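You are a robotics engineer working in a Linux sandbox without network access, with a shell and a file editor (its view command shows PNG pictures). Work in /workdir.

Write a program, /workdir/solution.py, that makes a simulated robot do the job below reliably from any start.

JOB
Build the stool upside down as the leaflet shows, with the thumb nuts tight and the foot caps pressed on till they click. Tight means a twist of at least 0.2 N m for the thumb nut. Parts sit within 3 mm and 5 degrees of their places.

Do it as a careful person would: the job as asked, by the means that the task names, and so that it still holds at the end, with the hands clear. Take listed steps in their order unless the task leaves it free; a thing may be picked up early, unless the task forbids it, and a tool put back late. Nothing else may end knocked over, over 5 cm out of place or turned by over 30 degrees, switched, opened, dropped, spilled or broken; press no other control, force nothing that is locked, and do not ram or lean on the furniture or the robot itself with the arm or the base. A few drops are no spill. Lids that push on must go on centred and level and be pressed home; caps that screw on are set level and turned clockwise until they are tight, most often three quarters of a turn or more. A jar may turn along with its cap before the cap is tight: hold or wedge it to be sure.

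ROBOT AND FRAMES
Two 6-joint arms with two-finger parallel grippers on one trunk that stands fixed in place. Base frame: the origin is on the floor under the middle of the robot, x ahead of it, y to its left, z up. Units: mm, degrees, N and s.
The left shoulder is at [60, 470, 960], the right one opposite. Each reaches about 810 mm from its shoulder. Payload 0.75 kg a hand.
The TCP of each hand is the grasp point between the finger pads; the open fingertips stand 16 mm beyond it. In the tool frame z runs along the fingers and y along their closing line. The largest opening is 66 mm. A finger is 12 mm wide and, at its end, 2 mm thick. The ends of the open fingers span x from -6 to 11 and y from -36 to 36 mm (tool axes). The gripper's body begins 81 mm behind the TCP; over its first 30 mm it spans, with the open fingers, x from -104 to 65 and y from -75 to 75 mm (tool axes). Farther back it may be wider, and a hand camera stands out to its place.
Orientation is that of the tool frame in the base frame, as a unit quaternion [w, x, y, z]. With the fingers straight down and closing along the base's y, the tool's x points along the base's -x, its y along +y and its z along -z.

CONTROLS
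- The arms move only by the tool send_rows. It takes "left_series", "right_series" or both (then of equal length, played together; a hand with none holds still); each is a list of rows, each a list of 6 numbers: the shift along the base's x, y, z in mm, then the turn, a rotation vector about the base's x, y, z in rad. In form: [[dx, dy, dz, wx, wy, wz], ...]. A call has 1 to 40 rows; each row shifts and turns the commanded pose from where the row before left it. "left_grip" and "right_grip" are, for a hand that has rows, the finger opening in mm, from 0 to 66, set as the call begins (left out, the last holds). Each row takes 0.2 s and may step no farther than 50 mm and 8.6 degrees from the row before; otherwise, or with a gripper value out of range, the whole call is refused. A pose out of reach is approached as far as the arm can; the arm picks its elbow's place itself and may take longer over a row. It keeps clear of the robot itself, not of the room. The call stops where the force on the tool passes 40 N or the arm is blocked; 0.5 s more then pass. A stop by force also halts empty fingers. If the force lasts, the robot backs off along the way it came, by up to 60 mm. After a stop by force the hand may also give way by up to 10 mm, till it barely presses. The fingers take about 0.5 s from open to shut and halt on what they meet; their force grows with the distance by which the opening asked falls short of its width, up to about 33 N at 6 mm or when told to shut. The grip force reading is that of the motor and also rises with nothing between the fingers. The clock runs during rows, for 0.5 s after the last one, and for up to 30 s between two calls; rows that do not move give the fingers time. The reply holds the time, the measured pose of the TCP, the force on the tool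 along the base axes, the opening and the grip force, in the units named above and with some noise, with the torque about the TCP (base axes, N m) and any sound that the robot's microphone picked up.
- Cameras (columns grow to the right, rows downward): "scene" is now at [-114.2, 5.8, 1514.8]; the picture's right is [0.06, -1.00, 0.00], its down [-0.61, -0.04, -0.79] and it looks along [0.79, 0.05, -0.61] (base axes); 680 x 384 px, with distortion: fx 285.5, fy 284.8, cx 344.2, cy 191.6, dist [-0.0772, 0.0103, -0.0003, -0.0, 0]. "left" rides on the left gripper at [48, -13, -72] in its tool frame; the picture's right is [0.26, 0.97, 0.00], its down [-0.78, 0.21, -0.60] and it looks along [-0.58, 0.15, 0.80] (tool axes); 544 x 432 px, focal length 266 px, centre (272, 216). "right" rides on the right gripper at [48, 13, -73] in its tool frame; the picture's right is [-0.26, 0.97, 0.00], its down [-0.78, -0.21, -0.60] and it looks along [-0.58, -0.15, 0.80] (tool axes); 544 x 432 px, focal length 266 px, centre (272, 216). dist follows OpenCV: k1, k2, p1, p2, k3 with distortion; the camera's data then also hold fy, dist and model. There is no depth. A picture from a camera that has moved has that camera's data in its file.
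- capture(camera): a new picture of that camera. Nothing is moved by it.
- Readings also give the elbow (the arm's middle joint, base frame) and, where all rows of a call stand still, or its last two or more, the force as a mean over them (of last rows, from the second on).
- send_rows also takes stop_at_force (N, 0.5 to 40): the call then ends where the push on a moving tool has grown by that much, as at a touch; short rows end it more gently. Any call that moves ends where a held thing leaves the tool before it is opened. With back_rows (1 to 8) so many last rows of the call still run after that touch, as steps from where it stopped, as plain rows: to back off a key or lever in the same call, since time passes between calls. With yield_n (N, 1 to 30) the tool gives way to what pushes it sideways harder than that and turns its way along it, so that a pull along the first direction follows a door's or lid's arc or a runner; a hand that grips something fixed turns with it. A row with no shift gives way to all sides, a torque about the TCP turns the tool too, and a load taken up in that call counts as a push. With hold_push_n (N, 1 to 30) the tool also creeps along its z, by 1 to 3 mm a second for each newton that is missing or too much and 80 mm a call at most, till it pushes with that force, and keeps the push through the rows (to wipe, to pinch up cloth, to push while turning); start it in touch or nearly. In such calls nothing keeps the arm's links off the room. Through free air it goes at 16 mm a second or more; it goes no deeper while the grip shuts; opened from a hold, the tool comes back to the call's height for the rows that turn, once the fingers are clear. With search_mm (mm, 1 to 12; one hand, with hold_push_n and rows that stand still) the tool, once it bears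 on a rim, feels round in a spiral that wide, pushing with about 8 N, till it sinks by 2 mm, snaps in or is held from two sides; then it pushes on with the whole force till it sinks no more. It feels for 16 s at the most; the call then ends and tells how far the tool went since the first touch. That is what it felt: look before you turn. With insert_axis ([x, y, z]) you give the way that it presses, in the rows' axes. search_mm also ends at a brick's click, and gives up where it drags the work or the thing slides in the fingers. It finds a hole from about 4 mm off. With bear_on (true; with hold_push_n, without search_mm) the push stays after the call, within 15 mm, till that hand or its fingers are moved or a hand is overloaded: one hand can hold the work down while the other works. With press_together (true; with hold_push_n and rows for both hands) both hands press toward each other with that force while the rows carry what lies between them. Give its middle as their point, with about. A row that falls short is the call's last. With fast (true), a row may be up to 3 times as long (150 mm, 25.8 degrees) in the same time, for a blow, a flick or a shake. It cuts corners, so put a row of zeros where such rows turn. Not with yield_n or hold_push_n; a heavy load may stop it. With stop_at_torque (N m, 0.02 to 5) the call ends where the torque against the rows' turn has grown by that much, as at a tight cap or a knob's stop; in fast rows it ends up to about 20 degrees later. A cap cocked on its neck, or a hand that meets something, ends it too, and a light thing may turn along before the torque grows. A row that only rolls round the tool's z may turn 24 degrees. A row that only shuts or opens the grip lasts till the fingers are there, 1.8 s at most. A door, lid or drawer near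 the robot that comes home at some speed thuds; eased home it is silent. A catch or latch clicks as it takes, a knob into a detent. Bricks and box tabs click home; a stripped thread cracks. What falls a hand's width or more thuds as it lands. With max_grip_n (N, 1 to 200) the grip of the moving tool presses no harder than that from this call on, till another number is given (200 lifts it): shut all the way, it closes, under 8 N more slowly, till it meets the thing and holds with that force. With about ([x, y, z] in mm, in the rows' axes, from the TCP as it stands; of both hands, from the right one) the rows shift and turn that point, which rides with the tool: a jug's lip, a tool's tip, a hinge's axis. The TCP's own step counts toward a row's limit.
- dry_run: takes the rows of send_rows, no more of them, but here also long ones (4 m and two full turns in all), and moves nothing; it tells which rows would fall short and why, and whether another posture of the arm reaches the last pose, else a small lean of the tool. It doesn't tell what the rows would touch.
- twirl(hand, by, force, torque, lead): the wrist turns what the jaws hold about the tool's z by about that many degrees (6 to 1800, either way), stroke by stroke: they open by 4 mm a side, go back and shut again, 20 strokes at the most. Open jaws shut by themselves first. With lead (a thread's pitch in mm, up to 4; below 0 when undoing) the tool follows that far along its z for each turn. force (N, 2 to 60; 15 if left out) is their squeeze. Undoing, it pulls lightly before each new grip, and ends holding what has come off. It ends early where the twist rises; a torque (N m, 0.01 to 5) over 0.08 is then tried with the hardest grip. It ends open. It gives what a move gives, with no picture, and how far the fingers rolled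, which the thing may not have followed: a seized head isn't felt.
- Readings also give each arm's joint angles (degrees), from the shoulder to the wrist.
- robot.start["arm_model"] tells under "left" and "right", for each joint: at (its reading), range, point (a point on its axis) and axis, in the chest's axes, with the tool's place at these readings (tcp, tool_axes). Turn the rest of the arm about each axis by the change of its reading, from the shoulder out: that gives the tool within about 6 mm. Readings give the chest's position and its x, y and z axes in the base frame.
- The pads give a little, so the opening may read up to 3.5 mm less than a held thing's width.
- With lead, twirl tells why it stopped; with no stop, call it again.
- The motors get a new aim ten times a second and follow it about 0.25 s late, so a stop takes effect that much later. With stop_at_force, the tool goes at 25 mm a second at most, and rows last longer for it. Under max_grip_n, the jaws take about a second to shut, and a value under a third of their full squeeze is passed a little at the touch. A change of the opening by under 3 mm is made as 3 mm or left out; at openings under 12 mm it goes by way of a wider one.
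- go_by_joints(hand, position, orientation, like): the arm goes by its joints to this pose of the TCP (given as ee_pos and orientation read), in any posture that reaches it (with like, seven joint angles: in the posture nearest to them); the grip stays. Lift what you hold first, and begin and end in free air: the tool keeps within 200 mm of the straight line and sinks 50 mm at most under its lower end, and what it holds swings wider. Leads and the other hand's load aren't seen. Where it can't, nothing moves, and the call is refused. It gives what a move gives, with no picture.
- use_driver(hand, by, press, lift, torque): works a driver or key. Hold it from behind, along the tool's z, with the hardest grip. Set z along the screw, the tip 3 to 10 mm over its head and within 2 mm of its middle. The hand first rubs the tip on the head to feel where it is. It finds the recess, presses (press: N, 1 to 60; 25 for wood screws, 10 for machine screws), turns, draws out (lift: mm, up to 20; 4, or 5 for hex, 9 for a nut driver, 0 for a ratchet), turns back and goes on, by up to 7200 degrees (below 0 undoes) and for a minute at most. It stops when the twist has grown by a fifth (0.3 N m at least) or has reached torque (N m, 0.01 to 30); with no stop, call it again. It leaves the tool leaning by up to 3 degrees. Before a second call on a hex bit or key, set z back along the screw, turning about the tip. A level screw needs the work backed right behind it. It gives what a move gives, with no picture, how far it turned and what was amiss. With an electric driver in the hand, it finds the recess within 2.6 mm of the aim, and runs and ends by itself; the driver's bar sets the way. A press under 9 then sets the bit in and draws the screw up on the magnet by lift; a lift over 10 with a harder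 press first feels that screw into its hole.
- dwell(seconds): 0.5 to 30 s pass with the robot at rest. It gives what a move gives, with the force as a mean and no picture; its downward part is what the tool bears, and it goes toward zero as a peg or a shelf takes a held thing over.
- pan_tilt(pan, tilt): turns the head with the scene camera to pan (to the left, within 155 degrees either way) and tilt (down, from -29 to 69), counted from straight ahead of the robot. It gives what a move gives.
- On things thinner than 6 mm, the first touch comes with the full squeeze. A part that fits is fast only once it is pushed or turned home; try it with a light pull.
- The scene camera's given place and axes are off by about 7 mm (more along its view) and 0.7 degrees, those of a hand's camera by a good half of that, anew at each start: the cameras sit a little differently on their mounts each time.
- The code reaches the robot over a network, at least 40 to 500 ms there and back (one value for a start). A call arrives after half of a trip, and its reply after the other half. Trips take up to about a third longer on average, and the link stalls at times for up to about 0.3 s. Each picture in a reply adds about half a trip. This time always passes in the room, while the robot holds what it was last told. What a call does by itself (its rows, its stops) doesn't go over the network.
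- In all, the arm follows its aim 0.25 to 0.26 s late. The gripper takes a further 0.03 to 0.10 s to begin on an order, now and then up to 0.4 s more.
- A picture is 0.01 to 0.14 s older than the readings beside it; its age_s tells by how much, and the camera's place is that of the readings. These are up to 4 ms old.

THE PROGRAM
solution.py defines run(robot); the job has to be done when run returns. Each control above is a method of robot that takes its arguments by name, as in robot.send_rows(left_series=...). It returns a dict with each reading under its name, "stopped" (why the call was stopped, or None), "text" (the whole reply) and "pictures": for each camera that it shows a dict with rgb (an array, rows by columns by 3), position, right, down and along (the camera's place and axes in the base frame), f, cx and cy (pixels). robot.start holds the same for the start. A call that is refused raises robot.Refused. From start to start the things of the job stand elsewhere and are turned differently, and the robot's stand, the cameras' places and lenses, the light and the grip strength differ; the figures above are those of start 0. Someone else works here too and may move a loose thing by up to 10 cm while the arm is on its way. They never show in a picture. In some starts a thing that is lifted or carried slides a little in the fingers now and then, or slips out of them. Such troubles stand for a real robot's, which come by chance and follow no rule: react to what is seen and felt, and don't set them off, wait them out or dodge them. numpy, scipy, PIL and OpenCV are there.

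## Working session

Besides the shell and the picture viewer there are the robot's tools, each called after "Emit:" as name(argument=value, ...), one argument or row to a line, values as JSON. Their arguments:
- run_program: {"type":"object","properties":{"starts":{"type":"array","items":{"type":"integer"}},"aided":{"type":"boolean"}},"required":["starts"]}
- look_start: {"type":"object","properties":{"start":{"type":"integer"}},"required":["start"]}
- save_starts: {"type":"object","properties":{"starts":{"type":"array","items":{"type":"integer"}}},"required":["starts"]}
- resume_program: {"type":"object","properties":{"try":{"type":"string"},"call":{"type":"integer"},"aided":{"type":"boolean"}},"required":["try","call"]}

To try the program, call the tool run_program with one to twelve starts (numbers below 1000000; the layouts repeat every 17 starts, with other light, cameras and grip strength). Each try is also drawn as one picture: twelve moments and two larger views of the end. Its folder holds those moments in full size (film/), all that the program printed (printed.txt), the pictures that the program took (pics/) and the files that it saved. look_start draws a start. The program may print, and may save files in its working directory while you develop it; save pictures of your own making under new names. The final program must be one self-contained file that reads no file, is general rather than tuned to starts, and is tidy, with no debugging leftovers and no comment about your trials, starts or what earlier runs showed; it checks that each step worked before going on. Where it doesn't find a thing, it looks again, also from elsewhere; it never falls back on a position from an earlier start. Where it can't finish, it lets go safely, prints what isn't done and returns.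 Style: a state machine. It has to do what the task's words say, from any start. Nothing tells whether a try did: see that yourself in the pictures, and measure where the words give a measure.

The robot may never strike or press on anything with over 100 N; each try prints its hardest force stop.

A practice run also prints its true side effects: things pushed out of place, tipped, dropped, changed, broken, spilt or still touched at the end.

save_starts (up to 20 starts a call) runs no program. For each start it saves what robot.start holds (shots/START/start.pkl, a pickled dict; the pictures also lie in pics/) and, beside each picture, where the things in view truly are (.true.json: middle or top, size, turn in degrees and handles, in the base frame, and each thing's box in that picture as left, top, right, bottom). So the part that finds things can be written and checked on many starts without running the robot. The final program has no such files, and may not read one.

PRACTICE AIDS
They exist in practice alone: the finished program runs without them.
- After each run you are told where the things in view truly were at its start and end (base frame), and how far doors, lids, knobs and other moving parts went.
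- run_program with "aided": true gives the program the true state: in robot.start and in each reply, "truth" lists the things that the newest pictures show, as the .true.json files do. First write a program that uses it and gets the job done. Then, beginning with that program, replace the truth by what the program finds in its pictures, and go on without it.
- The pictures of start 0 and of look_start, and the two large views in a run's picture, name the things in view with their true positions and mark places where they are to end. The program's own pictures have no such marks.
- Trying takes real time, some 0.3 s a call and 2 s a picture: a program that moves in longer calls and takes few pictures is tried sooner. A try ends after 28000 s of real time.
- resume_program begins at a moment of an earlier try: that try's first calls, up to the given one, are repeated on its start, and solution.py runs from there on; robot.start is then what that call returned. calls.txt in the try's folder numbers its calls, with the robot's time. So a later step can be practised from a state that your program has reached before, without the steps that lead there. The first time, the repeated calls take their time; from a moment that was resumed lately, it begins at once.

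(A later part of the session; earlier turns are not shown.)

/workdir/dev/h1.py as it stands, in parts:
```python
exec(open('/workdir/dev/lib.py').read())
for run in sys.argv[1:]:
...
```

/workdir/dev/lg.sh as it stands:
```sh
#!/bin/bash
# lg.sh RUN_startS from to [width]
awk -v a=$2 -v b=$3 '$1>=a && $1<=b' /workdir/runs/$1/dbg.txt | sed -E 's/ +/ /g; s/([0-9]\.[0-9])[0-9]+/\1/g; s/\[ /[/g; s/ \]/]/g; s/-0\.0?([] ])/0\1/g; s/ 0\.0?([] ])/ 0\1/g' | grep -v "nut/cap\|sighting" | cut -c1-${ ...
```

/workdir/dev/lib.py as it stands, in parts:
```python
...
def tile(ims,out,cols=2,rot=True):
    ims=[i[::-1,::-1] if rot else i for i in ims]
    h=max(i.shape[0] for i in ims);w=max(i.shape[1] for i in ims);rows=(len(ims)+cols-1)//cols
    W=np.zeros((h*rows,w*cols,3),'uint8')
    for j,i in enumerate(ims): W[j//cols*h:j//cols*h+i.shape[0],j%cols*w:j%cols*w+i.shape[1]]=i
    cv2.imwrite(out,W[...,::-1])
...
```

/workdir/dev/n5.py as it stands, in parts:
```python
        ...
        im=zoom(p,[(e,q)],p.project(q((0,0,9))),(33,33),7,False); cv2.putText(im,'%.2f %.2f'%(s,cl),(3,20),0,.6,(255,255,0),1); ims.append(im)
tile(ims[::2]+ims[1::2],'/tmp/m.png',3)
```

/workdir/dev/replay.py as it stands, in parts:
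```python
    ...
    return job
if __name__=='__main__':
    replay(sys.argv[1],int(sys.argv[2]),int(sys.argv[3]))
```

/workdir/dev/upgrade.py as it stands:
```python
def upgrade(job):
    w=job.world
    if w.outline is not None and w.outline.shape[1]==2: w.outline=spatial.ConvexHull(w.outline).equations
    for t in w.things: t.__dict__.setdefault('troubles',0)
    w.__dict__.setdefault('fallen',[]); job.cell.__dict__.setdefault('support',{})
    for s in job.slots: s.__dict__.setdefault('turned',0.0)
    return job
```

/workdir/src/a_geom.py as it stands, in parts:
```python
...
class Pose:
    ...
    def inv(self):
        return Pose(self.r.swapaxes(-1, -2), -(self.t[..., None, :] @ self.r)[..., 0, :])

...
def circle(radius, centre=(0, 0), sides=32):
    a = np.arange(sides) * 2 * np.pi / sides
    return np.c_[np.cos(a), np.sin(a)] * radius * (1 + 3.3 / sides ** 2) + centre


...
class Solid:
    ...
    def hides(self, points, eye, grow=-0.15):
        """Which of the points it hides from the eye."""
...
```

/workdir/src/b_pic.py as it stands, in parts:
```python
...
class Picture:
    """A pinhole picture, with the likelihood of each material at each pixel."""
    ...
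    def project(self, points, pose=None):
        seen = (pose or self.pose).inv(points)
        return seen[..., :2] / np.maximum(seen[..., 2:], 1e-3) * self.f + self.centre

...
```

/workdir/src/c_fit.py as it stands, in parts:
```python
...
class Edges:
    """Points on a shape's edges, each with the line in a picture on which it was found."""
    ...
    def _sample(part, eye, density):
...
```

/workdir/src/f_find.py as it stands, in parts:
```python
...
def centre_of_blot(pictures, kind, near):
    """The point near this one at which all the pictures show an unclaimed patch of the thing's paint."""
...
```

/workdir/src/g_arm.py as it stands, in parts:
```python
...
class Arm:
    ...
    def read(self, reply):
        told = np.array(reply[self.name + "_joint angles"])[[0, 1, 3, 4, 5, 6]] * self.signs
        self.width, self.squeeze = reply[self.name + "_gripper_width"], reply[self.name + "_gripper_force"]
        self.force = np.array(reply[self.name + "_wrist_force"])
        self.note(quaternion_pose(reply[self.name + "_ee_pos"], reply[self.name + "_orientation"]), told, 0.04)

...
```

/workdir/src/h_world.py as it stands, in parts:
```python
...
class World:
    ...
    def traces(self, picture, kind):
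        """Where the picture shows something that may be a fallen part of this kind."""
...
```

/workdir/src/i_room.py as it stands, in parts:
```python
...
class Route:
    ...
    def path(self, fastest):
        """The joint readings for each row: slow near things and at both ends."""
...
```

```bash
cd /workdir; for s in 0 3; do echo "--- $s"; grep -E "===|DROPPED|UPSET|sized up|traces|PICK " runs/028_start$s/dbg.txt | grep -v "=== CHOOSE\|=== PICK" | sed 's/cpu.*//' | cut -c1-210 | head -45; done
```

```text
--- 0
   0    0.0 === SURVEY 
  23   42.2 PICK nut [408.16  39.73 737.99] left cost 4.0 tilt 0 to [400.  30. 738.] spot
  35   64.8 === SET_DOWN 
  37   70.8 DROPPED nut [513.58  57.64 760.04] lean 14
  37   70.8 UPSET SET_DOWN Upset('dropped on purpose')
  37   70.8 === REGROUP 
  41   75.6 === RECOVER 
  43   80.7   traces [535.32  53.4  773.42] [327.93 345.16 749.42]
  50  100.5   sized up nut | 0.29 0.59 lean 89 [535.58  54.08 773.53] | 0.24 0.47 lean 89 [539.49  54.34 772.46] | 0.23 0.46 lean 13 [538.65  53.92 769.77]
  50  100.5 PICK nut [527.24  55.69 773.35] left cost 22.9 tilt 109 to [500.88 143.65 775.63] spot
  66  134.7 === SET_DOWN 
  74  152.2 === RECOVER 
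  76  155.5   traces [495.83 139.84 774.1 ] [561.49 498.42 750.1 ]
  84  176.6   sized up nut | 0.31 0.48 lean 88 [497.17 138.89 772.59] | 0.21 0.36 lean 89 [496.74 138.46 772.18] | 0.20 0.26 lean 91 [495.04 140.59 768.  ]
  84  176.6 PICK nut [503.36 144.71 772.23] left cost 10.9 tilt 58 to [514.76 177.81 762.33] spot
  95  195.0 === SET_DOWN 
 104  210.7 === RECOVER 
 106  215.4   traces
 108  220.1   traces [557.38 497.39 750.15] [ 484.05 -140.16  750.15] [ 479.1  -190.91  750.15]
 116  239.2   sized up nut | 0.41 0.62 lean 129 [562.8  501.1  756.17] | 0.31 0.58 lean 86 [562.47 499.05 752.09] | 0.29 0.59 lean 85 [562.65 500.83 752.26]
 116  239.2 PICK nut [569.25 499.47 761.46] left cost 21.8 tilt 114 to [527.33 501.96 753.53] spot
 124  255.6 UPSET PICK Upset('missed the nut')
 124  255.6 === REGROUP 
 128  260.7 PICK nut [567.65 498.36 759.17] left cost 22.5 tilt 117 to [519.5  529.1  753.27] spot
 136  277.2 UPSET PICK Upset('missed the nut')
 136  277.2 === REGROUP 
 140  282.4 === RECOVER 
 142  288.5   traces
 144  292.1   traces [ 483.18 -141.62  749.84] [ 478.66 -190.55  749.84]
 152  311.2   sized up nut | 0.20 0.39 lean 168 [ 478.   -136.65  753.42] | 0.18 0.35 lean 167 [ 477.69 -136.89  753.41] | 0.18 0.36 lean 167 [ 477.84 -136.86  753.46]
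 152  311.2 PICK nut [ 477.39 -134.94  761.73] right cost 28.5 tilt 133 to [ 515.07 -230.47  754.29] spot
 164  332.1 UPSET PICK Upset('missed the nut')
 164  332.1 === REGROUP 
 168  337.2 PICK nut [ 479.98 -137.2   761.  ] right cost 27.1 tilt 131 to [ 515.04 -230.42  753.52] spot
 170  346.4 UPSET PICK Upset('the nut is not seen clearly')
 170  346.4 === REGROUP 
 174  351.9 === RECOVER 
 176  356.9   traces [ 481.51 -135.98  749.51] [ 475.63 -187.1   749.51] [ 469.17 -238.37  749.51] [899.27 -92.82 749.51]
 184  376.9   sized up nut | 0.22 0.41 lean 179 [ 478.01 -137.14  751.35] | 0.22 0.43 lean 169 [ 479.85 -136.8   751.21] | 0.22 0.46 lean 170 [ 479.55 -137.1   751.32]
 184  376.9 PICK nut [ 477.94 -137.16  759.85] right cost 31.9 tilt 140 to [ 514.95 -260.42  753.65] spot
 192  391.1 UPSET PICK Upset('missed the nut')
 192  391.1 === REGROUP 
 196  396.6 PICK nut [ 479.03 -135.14  759.4 ] right cost 32.6 tilt 147 to [ 514.69 -260.65  753.96] spot
 198  405.8 UPSET PICK Upset('the nut is not seen clearly')
 198  405.8 === REGROUP 
--- 3
   0    0.0 === SURVEY 
  23   38.4 PICK nut [ 451.55 -182.92  741.21] right cost 4.0 tilt 0 to [ 460.   -180.    741.26] spot
  32   51.0 === SET_DOWN 
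  34   58.0 DROPPED nut [369.75  31.82 762.56] lean 43
  34   58.0 UPSET SET_DOWN Upset('dropped on purpose')
  34   58.0 === REGROUP 
  38   62.3 === RECOVER 
  40   66.5   traces [368.37  30.55 776.01] [350.69 183.79 752.01] [ 381.32 -147.81  752.01]
  47   86.6   sized up nut | 0.29 0.53 lean 89 [370.19  29.61 774.09] | 0.23 0.46 lean 16 [370.55  28.86 771.73] | 0.22 0.47 lean 16 [370.59  28.86 771.68]
  47   86.6 PICK nut [366.14  37.08 773.99] right cost 10.9 tilt 49 to [349.09  26.55 763.6 ] spot
  58  110.5 === SET_DOWN 
  67  124.2 === RECOVER 
  69  130.2   traces [344.43  31.78 775.91] [342.26 168.57 775.91]
  76  150.0   sized up nut | 0.20 0.39 lean 13 [345.47  28.63 770.35] | 0.19 0.41 lean 12 [345.57  28.52 770.26] | 0.19 0.41 lean 13 [345.21  28.67 770.42]
  76  150.0 PICK nut [345.87  26.78 762.06] left cost 0.2 tilt 8 to [351.44  26.7  762.85] spot
  88  167.4 === SET_DOWN 
  97  179.4 === RECOVER 
  99  181.6   traces [346.32  26.97 775.76] [ 383.57 -151.01  751.76] [ 392.69 -184.33  751.76] [774.53 -67.26 751.76] [902.2  -86.56 751.76]
 106  203.7   sized up nut | 0.23 0.46 lean 11 [348.73  25.17 770.26] | 0.22 0.46 lean 10 [348.84  23.92 769.89] | 0.22 0.47 lean 11 [348.53  25.14 770.24]
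 106  203.7 PICK cap [502.49 531.43 740.28] left cost 4.0 tilt 0 to [490.  540.  740.3] spot
 117  224.8 === SET_DOWN 
 119  231.4 DROPPED cap [357.45 362.56 740.  ] lean 15
 119  231.4 UPSET SET_DOWN Upset('dropped on purpose')
 119  231.4 === REGROUP 
 123  235.8 === RECOVER 
 125  239.2   traces [299.46 406.42 755.35] [412.7  300.92 755.35]
 131  252.0   sized up cap | 0.38 0.66 lean 91 [300.31 405.35 751.15] | 0.36 0.64 lean 90 [300.27 405.52 751.16] | 0.29 0.58 lean 90 [300.5  405.43 751.31]
 131  252.0 PICK cap [288.33 406.09 751.29] left cost 8.3 tilt 51 to [339.89 422.04 742.47] spot
 141  268.5 === SET_DOWN 
 151  282.5 === RECOVER 
 153  286.9   traces [340.45 425.5  755.43] [716.45 268.84 755.43]
 159  301.7   sized up cap | 0.42 0.68 lean 0 [340.33 424.23 753.03] | 0.28 0.64 lean 2 [339.62 424.23 753.27] | 0.28 0.52 lean 179 [340.66 424.29 751.03]
 159  301.7 PICK washer [ 389.33 -331.21  758.44] right cost 4.3 tilt 0 to [ 460.  -240.   740.4] spot
 170  320.2 === SET_DOWN 
 172  326.6 DROPPED washer [ 447.52 -489.88  740.  ] lean 5
 172  326.6 UPSET SET_DOWN Upset('dropped on purpose')
 172  326.6 === REGROUP 
 176  331.0 === RECOVER 
 178  334.1   traces [ 445.62 -486.65  744.52] [ 441.35 -430.27  744.52]
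 184  348.0   sized up washer | 0.47 0.82 lean 9 [ 445.36 -487.86  741.97] | 0.46 0.84 lean 9 [ 445.35 -487.88  741.97] | 0.46 0.84 lean 10 [ 445.35 -487.9   741.97]
 184  348.0 PICK nut [347.79  23.79 762.12] left cost 4.2 tilt 5 to [350.83  26.66 762.57] spot
 195  365.9 === SET_DOWN 
 197  369.9 DROPPED nut [399.15  45.06 762.6 ] lean 15
 197  369.9 UPSET SET_DOWN Upset('dropped on purpose')
 197  369.9 === REGROUP 
```

```bash
cd /workdir; cat > dev/views.py <<'EOF'
exec(open('/workdir/dev/lib.py').read())
import time
def load_view(f):
    g=globals()
    class U(pickle.Unpickler):
        def persistent_load(s,i): return None if i[0]=='robot' else g[i[1]] if i[0]=='g' else g[i[1]][i[2]]
    job,thing,pics,point,truth=U(open(f,'rb')).load(); P=[]
    for rgb,f_,c,pose,cast,blocked in pics:
        p=Picture(dict(f=f_,cx=c[0]+.5,cy=c[1]+.5,right=pose.r[:,0],down=pose.r[:,1],along=pose.r[:,2],position=pose.t,rgb=rgb),cast); p.blocked=blocked
        job.world.traces(p,thing.kind); P.append(p)
    return job,thing,P,point,truth
def files(*runs): return [f for r in runs for f in sorted(glob.glob(f'/workdir/runs/{r}/views/*.pkl'),key=lambda f:(f.split('/')[-3],int(os.path.basename(f)[:-4])))]
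def tag(f): return f.split('/')[-3][9:]+':'+os.path.basename(f)[:-4]
def crop(p,point,items=(),mm=24,size=168):
    c=p.project(point); h=mm*p.f/np.linalg.norm(point-p.pose.t); k=size/2/h
    up=p.project(point+Z)-c; a=math.atan2(up[0],-up[1]); R=np.array([[math.cos(a),-math.sin(a)],[math.sin(a),math.cos(a)]])/k
    A=np.c_[R,c-R@(size/2,size/2)]
    im=cv2.warpAffine(p.rgb,A,(size,size),flags=cv2.INTER_CUBIC|cv2.WARP_INVERSE_MAP); im=np.clip(255*(np.clip(im,0,255)/255)**.6,0,255).astype('uint8')
    for kind,pose in items:
        e=Edges(p,kind.shape,pose,2,(),2.); 
        eye=pose.inv(p.pose.t); pts=np.vstack([Edges._sample(part,eye,p.f/3)[2] for part in kind.shape])
        hid=np.zeros(len(pts),bool)
        for part in kind.shape:
            if isinstance(part,Solid): hid|=part.hides(pts,eye)
        for u in (p.project(pose(pts[~hid]))-A[:,2])@np.linalg.inv(R).T: cv2.circle(im,tuple(int(round(x)) for x in u),0,(0,255,255),-1)
    return im
if __name__=='__main__':
    ims=[]
    for f in files(*sys.argv[1:]):
        job,thing,P,point,truth=load_view(f)
        if len(P)<2: continue
        c=centre_of_blot(P,thing.kind,point)
        row=np.hstack([crop(p,c,size=150) for p in P]+[np.zeros((150,150,3),'uint8')]*(3-len(P))); cv2.putText(row,tag(f)+' '+thing.kind.name,(2,12),0,.45,(255,255,0),1); ims.append(row)
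    tile(ims[:27],'/tmp/m.png',3,False)
EOF
python3 dev/views.py 028_start0 028_start3; grep -E "===|DROPPED|UPSET|sized up|traces|PICK " runs/028_start3/dbg.txt | grep -v "=== CHOOSE\|=== PICK" | sed 's/cpu.*//' | cut -c1-210 | tail -n +46 | head -20; dev/lg.sh 028_start0 103 107 160
```

```text
 201  374.2 === RECOVER 
 203  376.5   traces [405.    49.62 776.09] [ 396.49 -149.07  752.09] [765.55 -69.89 752.09] [879.84 -94.87 752.09]
 210  396.9   sized up nut | 0.25 0.48 lean 11 [405.7   49.19 770.51] | 0.25 0.47 lean 11 [405.79  49.04 770.51] | 0.25 0.50 lean 11 [405.71  49.14 770.53]
 210  396.9 PICK cap [340.41 424.2  741.25] left cost 4.2 tilt 5 to [340.   420.   740.62] spot
 221  417.3 === SET_DOWN 
 223  426.4 DROPPED cap [404.31  17.9  762.65] lean 15
 223  426.4 UPSET SET_DOWN Upset('dropped on purpose')
 223  426.4 === REGROUP 
 227  430.8 === RECOVER 
 229  439.8   traces
 231  444.4   traces [ 375.94 -130.9   755.67] [352.34 181.78 755.67] [336.6  175.67 779.67] [ 390.15 -182.79  755.67] [296.68 177.63 755.67] [282.76 171.66 779.67] [ 389.47 -232.24  755.67] [345.59 534.7  755.
 251  510.5   sized up cap | 0.15 0.31 lean 1 [ 394.83 -182.59  753.43] | 0.12 0.29 lean 90 [ 394.34 -182.71  753.44] | 0.11 0.25 lean 1 [ 386.17 -182.65  755.32]
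 258  535.9   traces [314.28  57.11 779.69] [296.47  64.56 779.69] [ 390.14 -149.21  755.69] [ 389.71 -183.5   755.69] [ 389.07 -234.57  755.69] [ 389.12 -287.34  755.69]
 271  570.0   sized up cap | 0.10 0.20 lean 88 [ 383.68 -137.87  764.  ] | 0.09 0.21 lean 2 [ 383.47 -138.1   765.52] | 0.09 0.20 lean 89 [ 383.42 -137.47  763.67]
 277  586.4   sized up cap | 0.13 0.28 lean 1 [ 394.59 -232.97  753.31] | 0.13 0.30 lean 90 [ 386.49 -227.42  753.37] | 0.12 0.28 lean 90 [ 385.84 -227.06  753.54]
 280  594.8   traces [229.49 395.97 755.7 ]
 288  624.2   traces [ 376.28 -152.31  755.74] [ 391.63 -184.43  755.74] [ 363.3  -201.85  755.74] [ 390.89 -234.8   755.74]
 295  648.0   sized up cap | 0.14 0.30 lean 89 [ 394.03 -184.22  753.9 ] | 0.13 0.29 lean 1 [ 385.31 -178.34  753.  ] | 0.13 0.31 lean 91 [ 385.73 -178.49  753.22]
 297  652.1   traces [ 399.06 -151.83  755.79] [242.22  99.33 755.79] [ 387.84 -183.14  755.79] [ 238.58 -155.86  755.79] [ 387.28 -234.3   755.79] [ 472.35 -296.95  755.79] [734.88 -79.92 755.79]
 309  694.9   traces [ 388.5  -151.05  755.82] [ 390.76 -180.32  755.82] [ 390.43 -231.93  755.82] [ 390.27 -282.95  755.82] [763.38 -47.19 755.82] [885.47 -32.81 755.82]
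 103 210.7 follow l 5 miss [-0.1 -0.1 0 0.3 0 -0.4] F [4.2 -1.8 -1.4]
 104 210.7 new nut [514.7 181.3 760.7] -0 0.7
 104 210.7 look l [0.0 0.3 -0.3 0 0 0] seat 0.6 stra 0.5 cap 0.6 nut 0.7
 104 210.7 === CHOOSE cpu 20 01:29:00
 104 210.7 === RECOVER cpu 20 01:29:00
 104 210.7 route l to [505.6 179.7 929.5] q [-34. 38. 58. 0 84. -34.] length 294 least gap 32.4
 105 215.4 follow l 9 miss [0 -0.5 0.6 0.1 -0.2 -0.3] F [1.3 0 -1.6]
 106 215.4 new cap [563.6 519.7 738.7] -13 0.4
 106 215.4 look l [0.3 0 0.1 0 0 0] seat 0.7 leg 0.7 stra 0.7 stra 0.7 nut 0.6 cap 0.4
 106 215.4 traces
 106 215.4 route l to [300. 600. 1060.] q [28. -17. 108. 0 89. 8.] length 559 least gap 62.0
 107 220.1 follow l 15 miss [-0.4 -0.3 0.3 0 0.0 -0.2] F [2.5 1.6 1.4]
```

View /tmp/m.png

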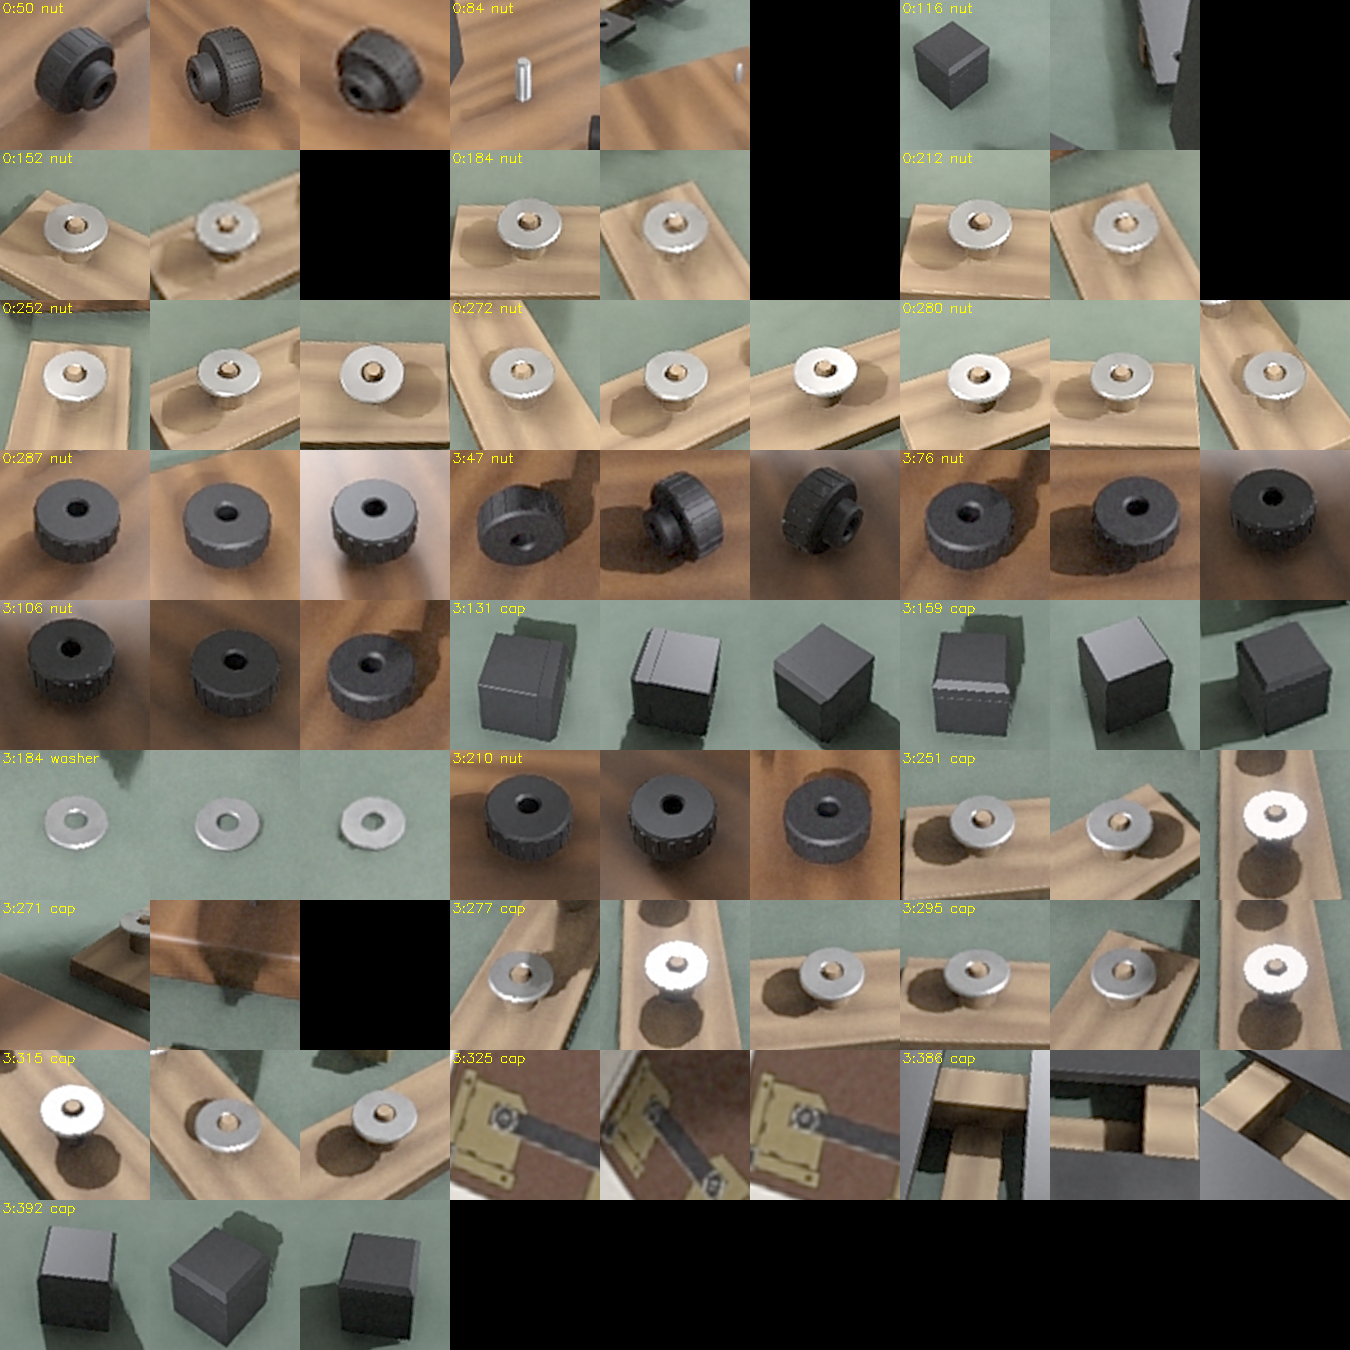

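```bash
cd /workdir; wc -l src/*; ls runs | tail -20; cat dev/x9.py
```

```text
   203 src/a_geom.py
   113 src/b_pic.py
    76 src/c_fit.py
    81 src/d_kin.py
    76 src/e_parts.py
   146 src/f_belief.py
   173 src/f_find.py
   239 src/g_arm.py
   284 src/h_world.py
   160 src/i_room.py
   234 src/j_cell.py
   343 src/k_plan.py
   598 src/l_job.py
  2726 total
023_start118
024_start3
024_start7
025_start0
025_start1
025_start2
025_start3
025_start5
025_start9
026_start5
027_start1
027_start10
027_start2
027_start4
027_start5
027_start6
027_start7
027_start8
028_start0
028_start3
# drop experiment
EARLY=False; DROP_KINDS=(NUT,CAP,WASHER,NUT,CAP)
_choose,_set_down=Job.choose,Job.set_down
def truth_near(p):
    T=[t for t in _S.truth if isinstance(t,dict)]
    return T
def choose(self):
    if not hasattr(self,'rng'): self.rng=np.random.default_rng(int(abs(self.arms[0].q[0]*1e4))); self.drops=0
    st=_choose(self)
    if st in (State.PICK,State.DRAW_SEAT) and not (self.move and self.move.tips) and (EARLY or st is State.PICK and self.move.thing.kind is WASHER):
        kind=DROP_KINDS[self.drops%len(DROP_KINDS)]; self.drops+=1; self.moves=self.upsets=0
        ts=[t for t in self.world.of(kind) if t.loose]; last=[t for t in ts if t.clarity==np.inf]
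        if not ts: return State.SEARCH
        self.move=self.planner.to_spot(min(last or ts,key=lambda t:least_cost(self.planner._takes(t)))); self.move.drop=True
        return State.PICK
    return st
def set_down(self):
    if not getattr(self.move,'drop',0): return _set_down(self)
    arm,thing,w,R=self.move.arm,self.move.thing,self.world,self.rng; room=Room.of(w)
    over=R.random()<0.6
    for _ in range(400):
        p=w.seat.place((*R.uniform(-110,110,2),SEAT_TOP)) if over else np.r_[R.uniform(330,620),R.uniform(-500,500),TABLE_Z]
        if w.inside_table(p)<110: continue
        tool=Pose(about(2,R.uniform(0,360))@about(1,R.uniform(-45,45))@DOWN,p+R.uniform(50,130)*Z)
        if room.rate(arm,solve_joints(arm.shoulder,tool)[None],hand_beads(arm,45)+(0,0,0,8))[0]<2: break
    else: return _set_down(self)
    self.cell.travel(arm,tool); self.cell.grip(arm,45); dbg('DROPPED',thing.kind.name,p,'lean %.0f'%thing.place.lean)
    raise Upset('dropped on purpose')
Job.choose,Job.set_down=choose,set_down
```

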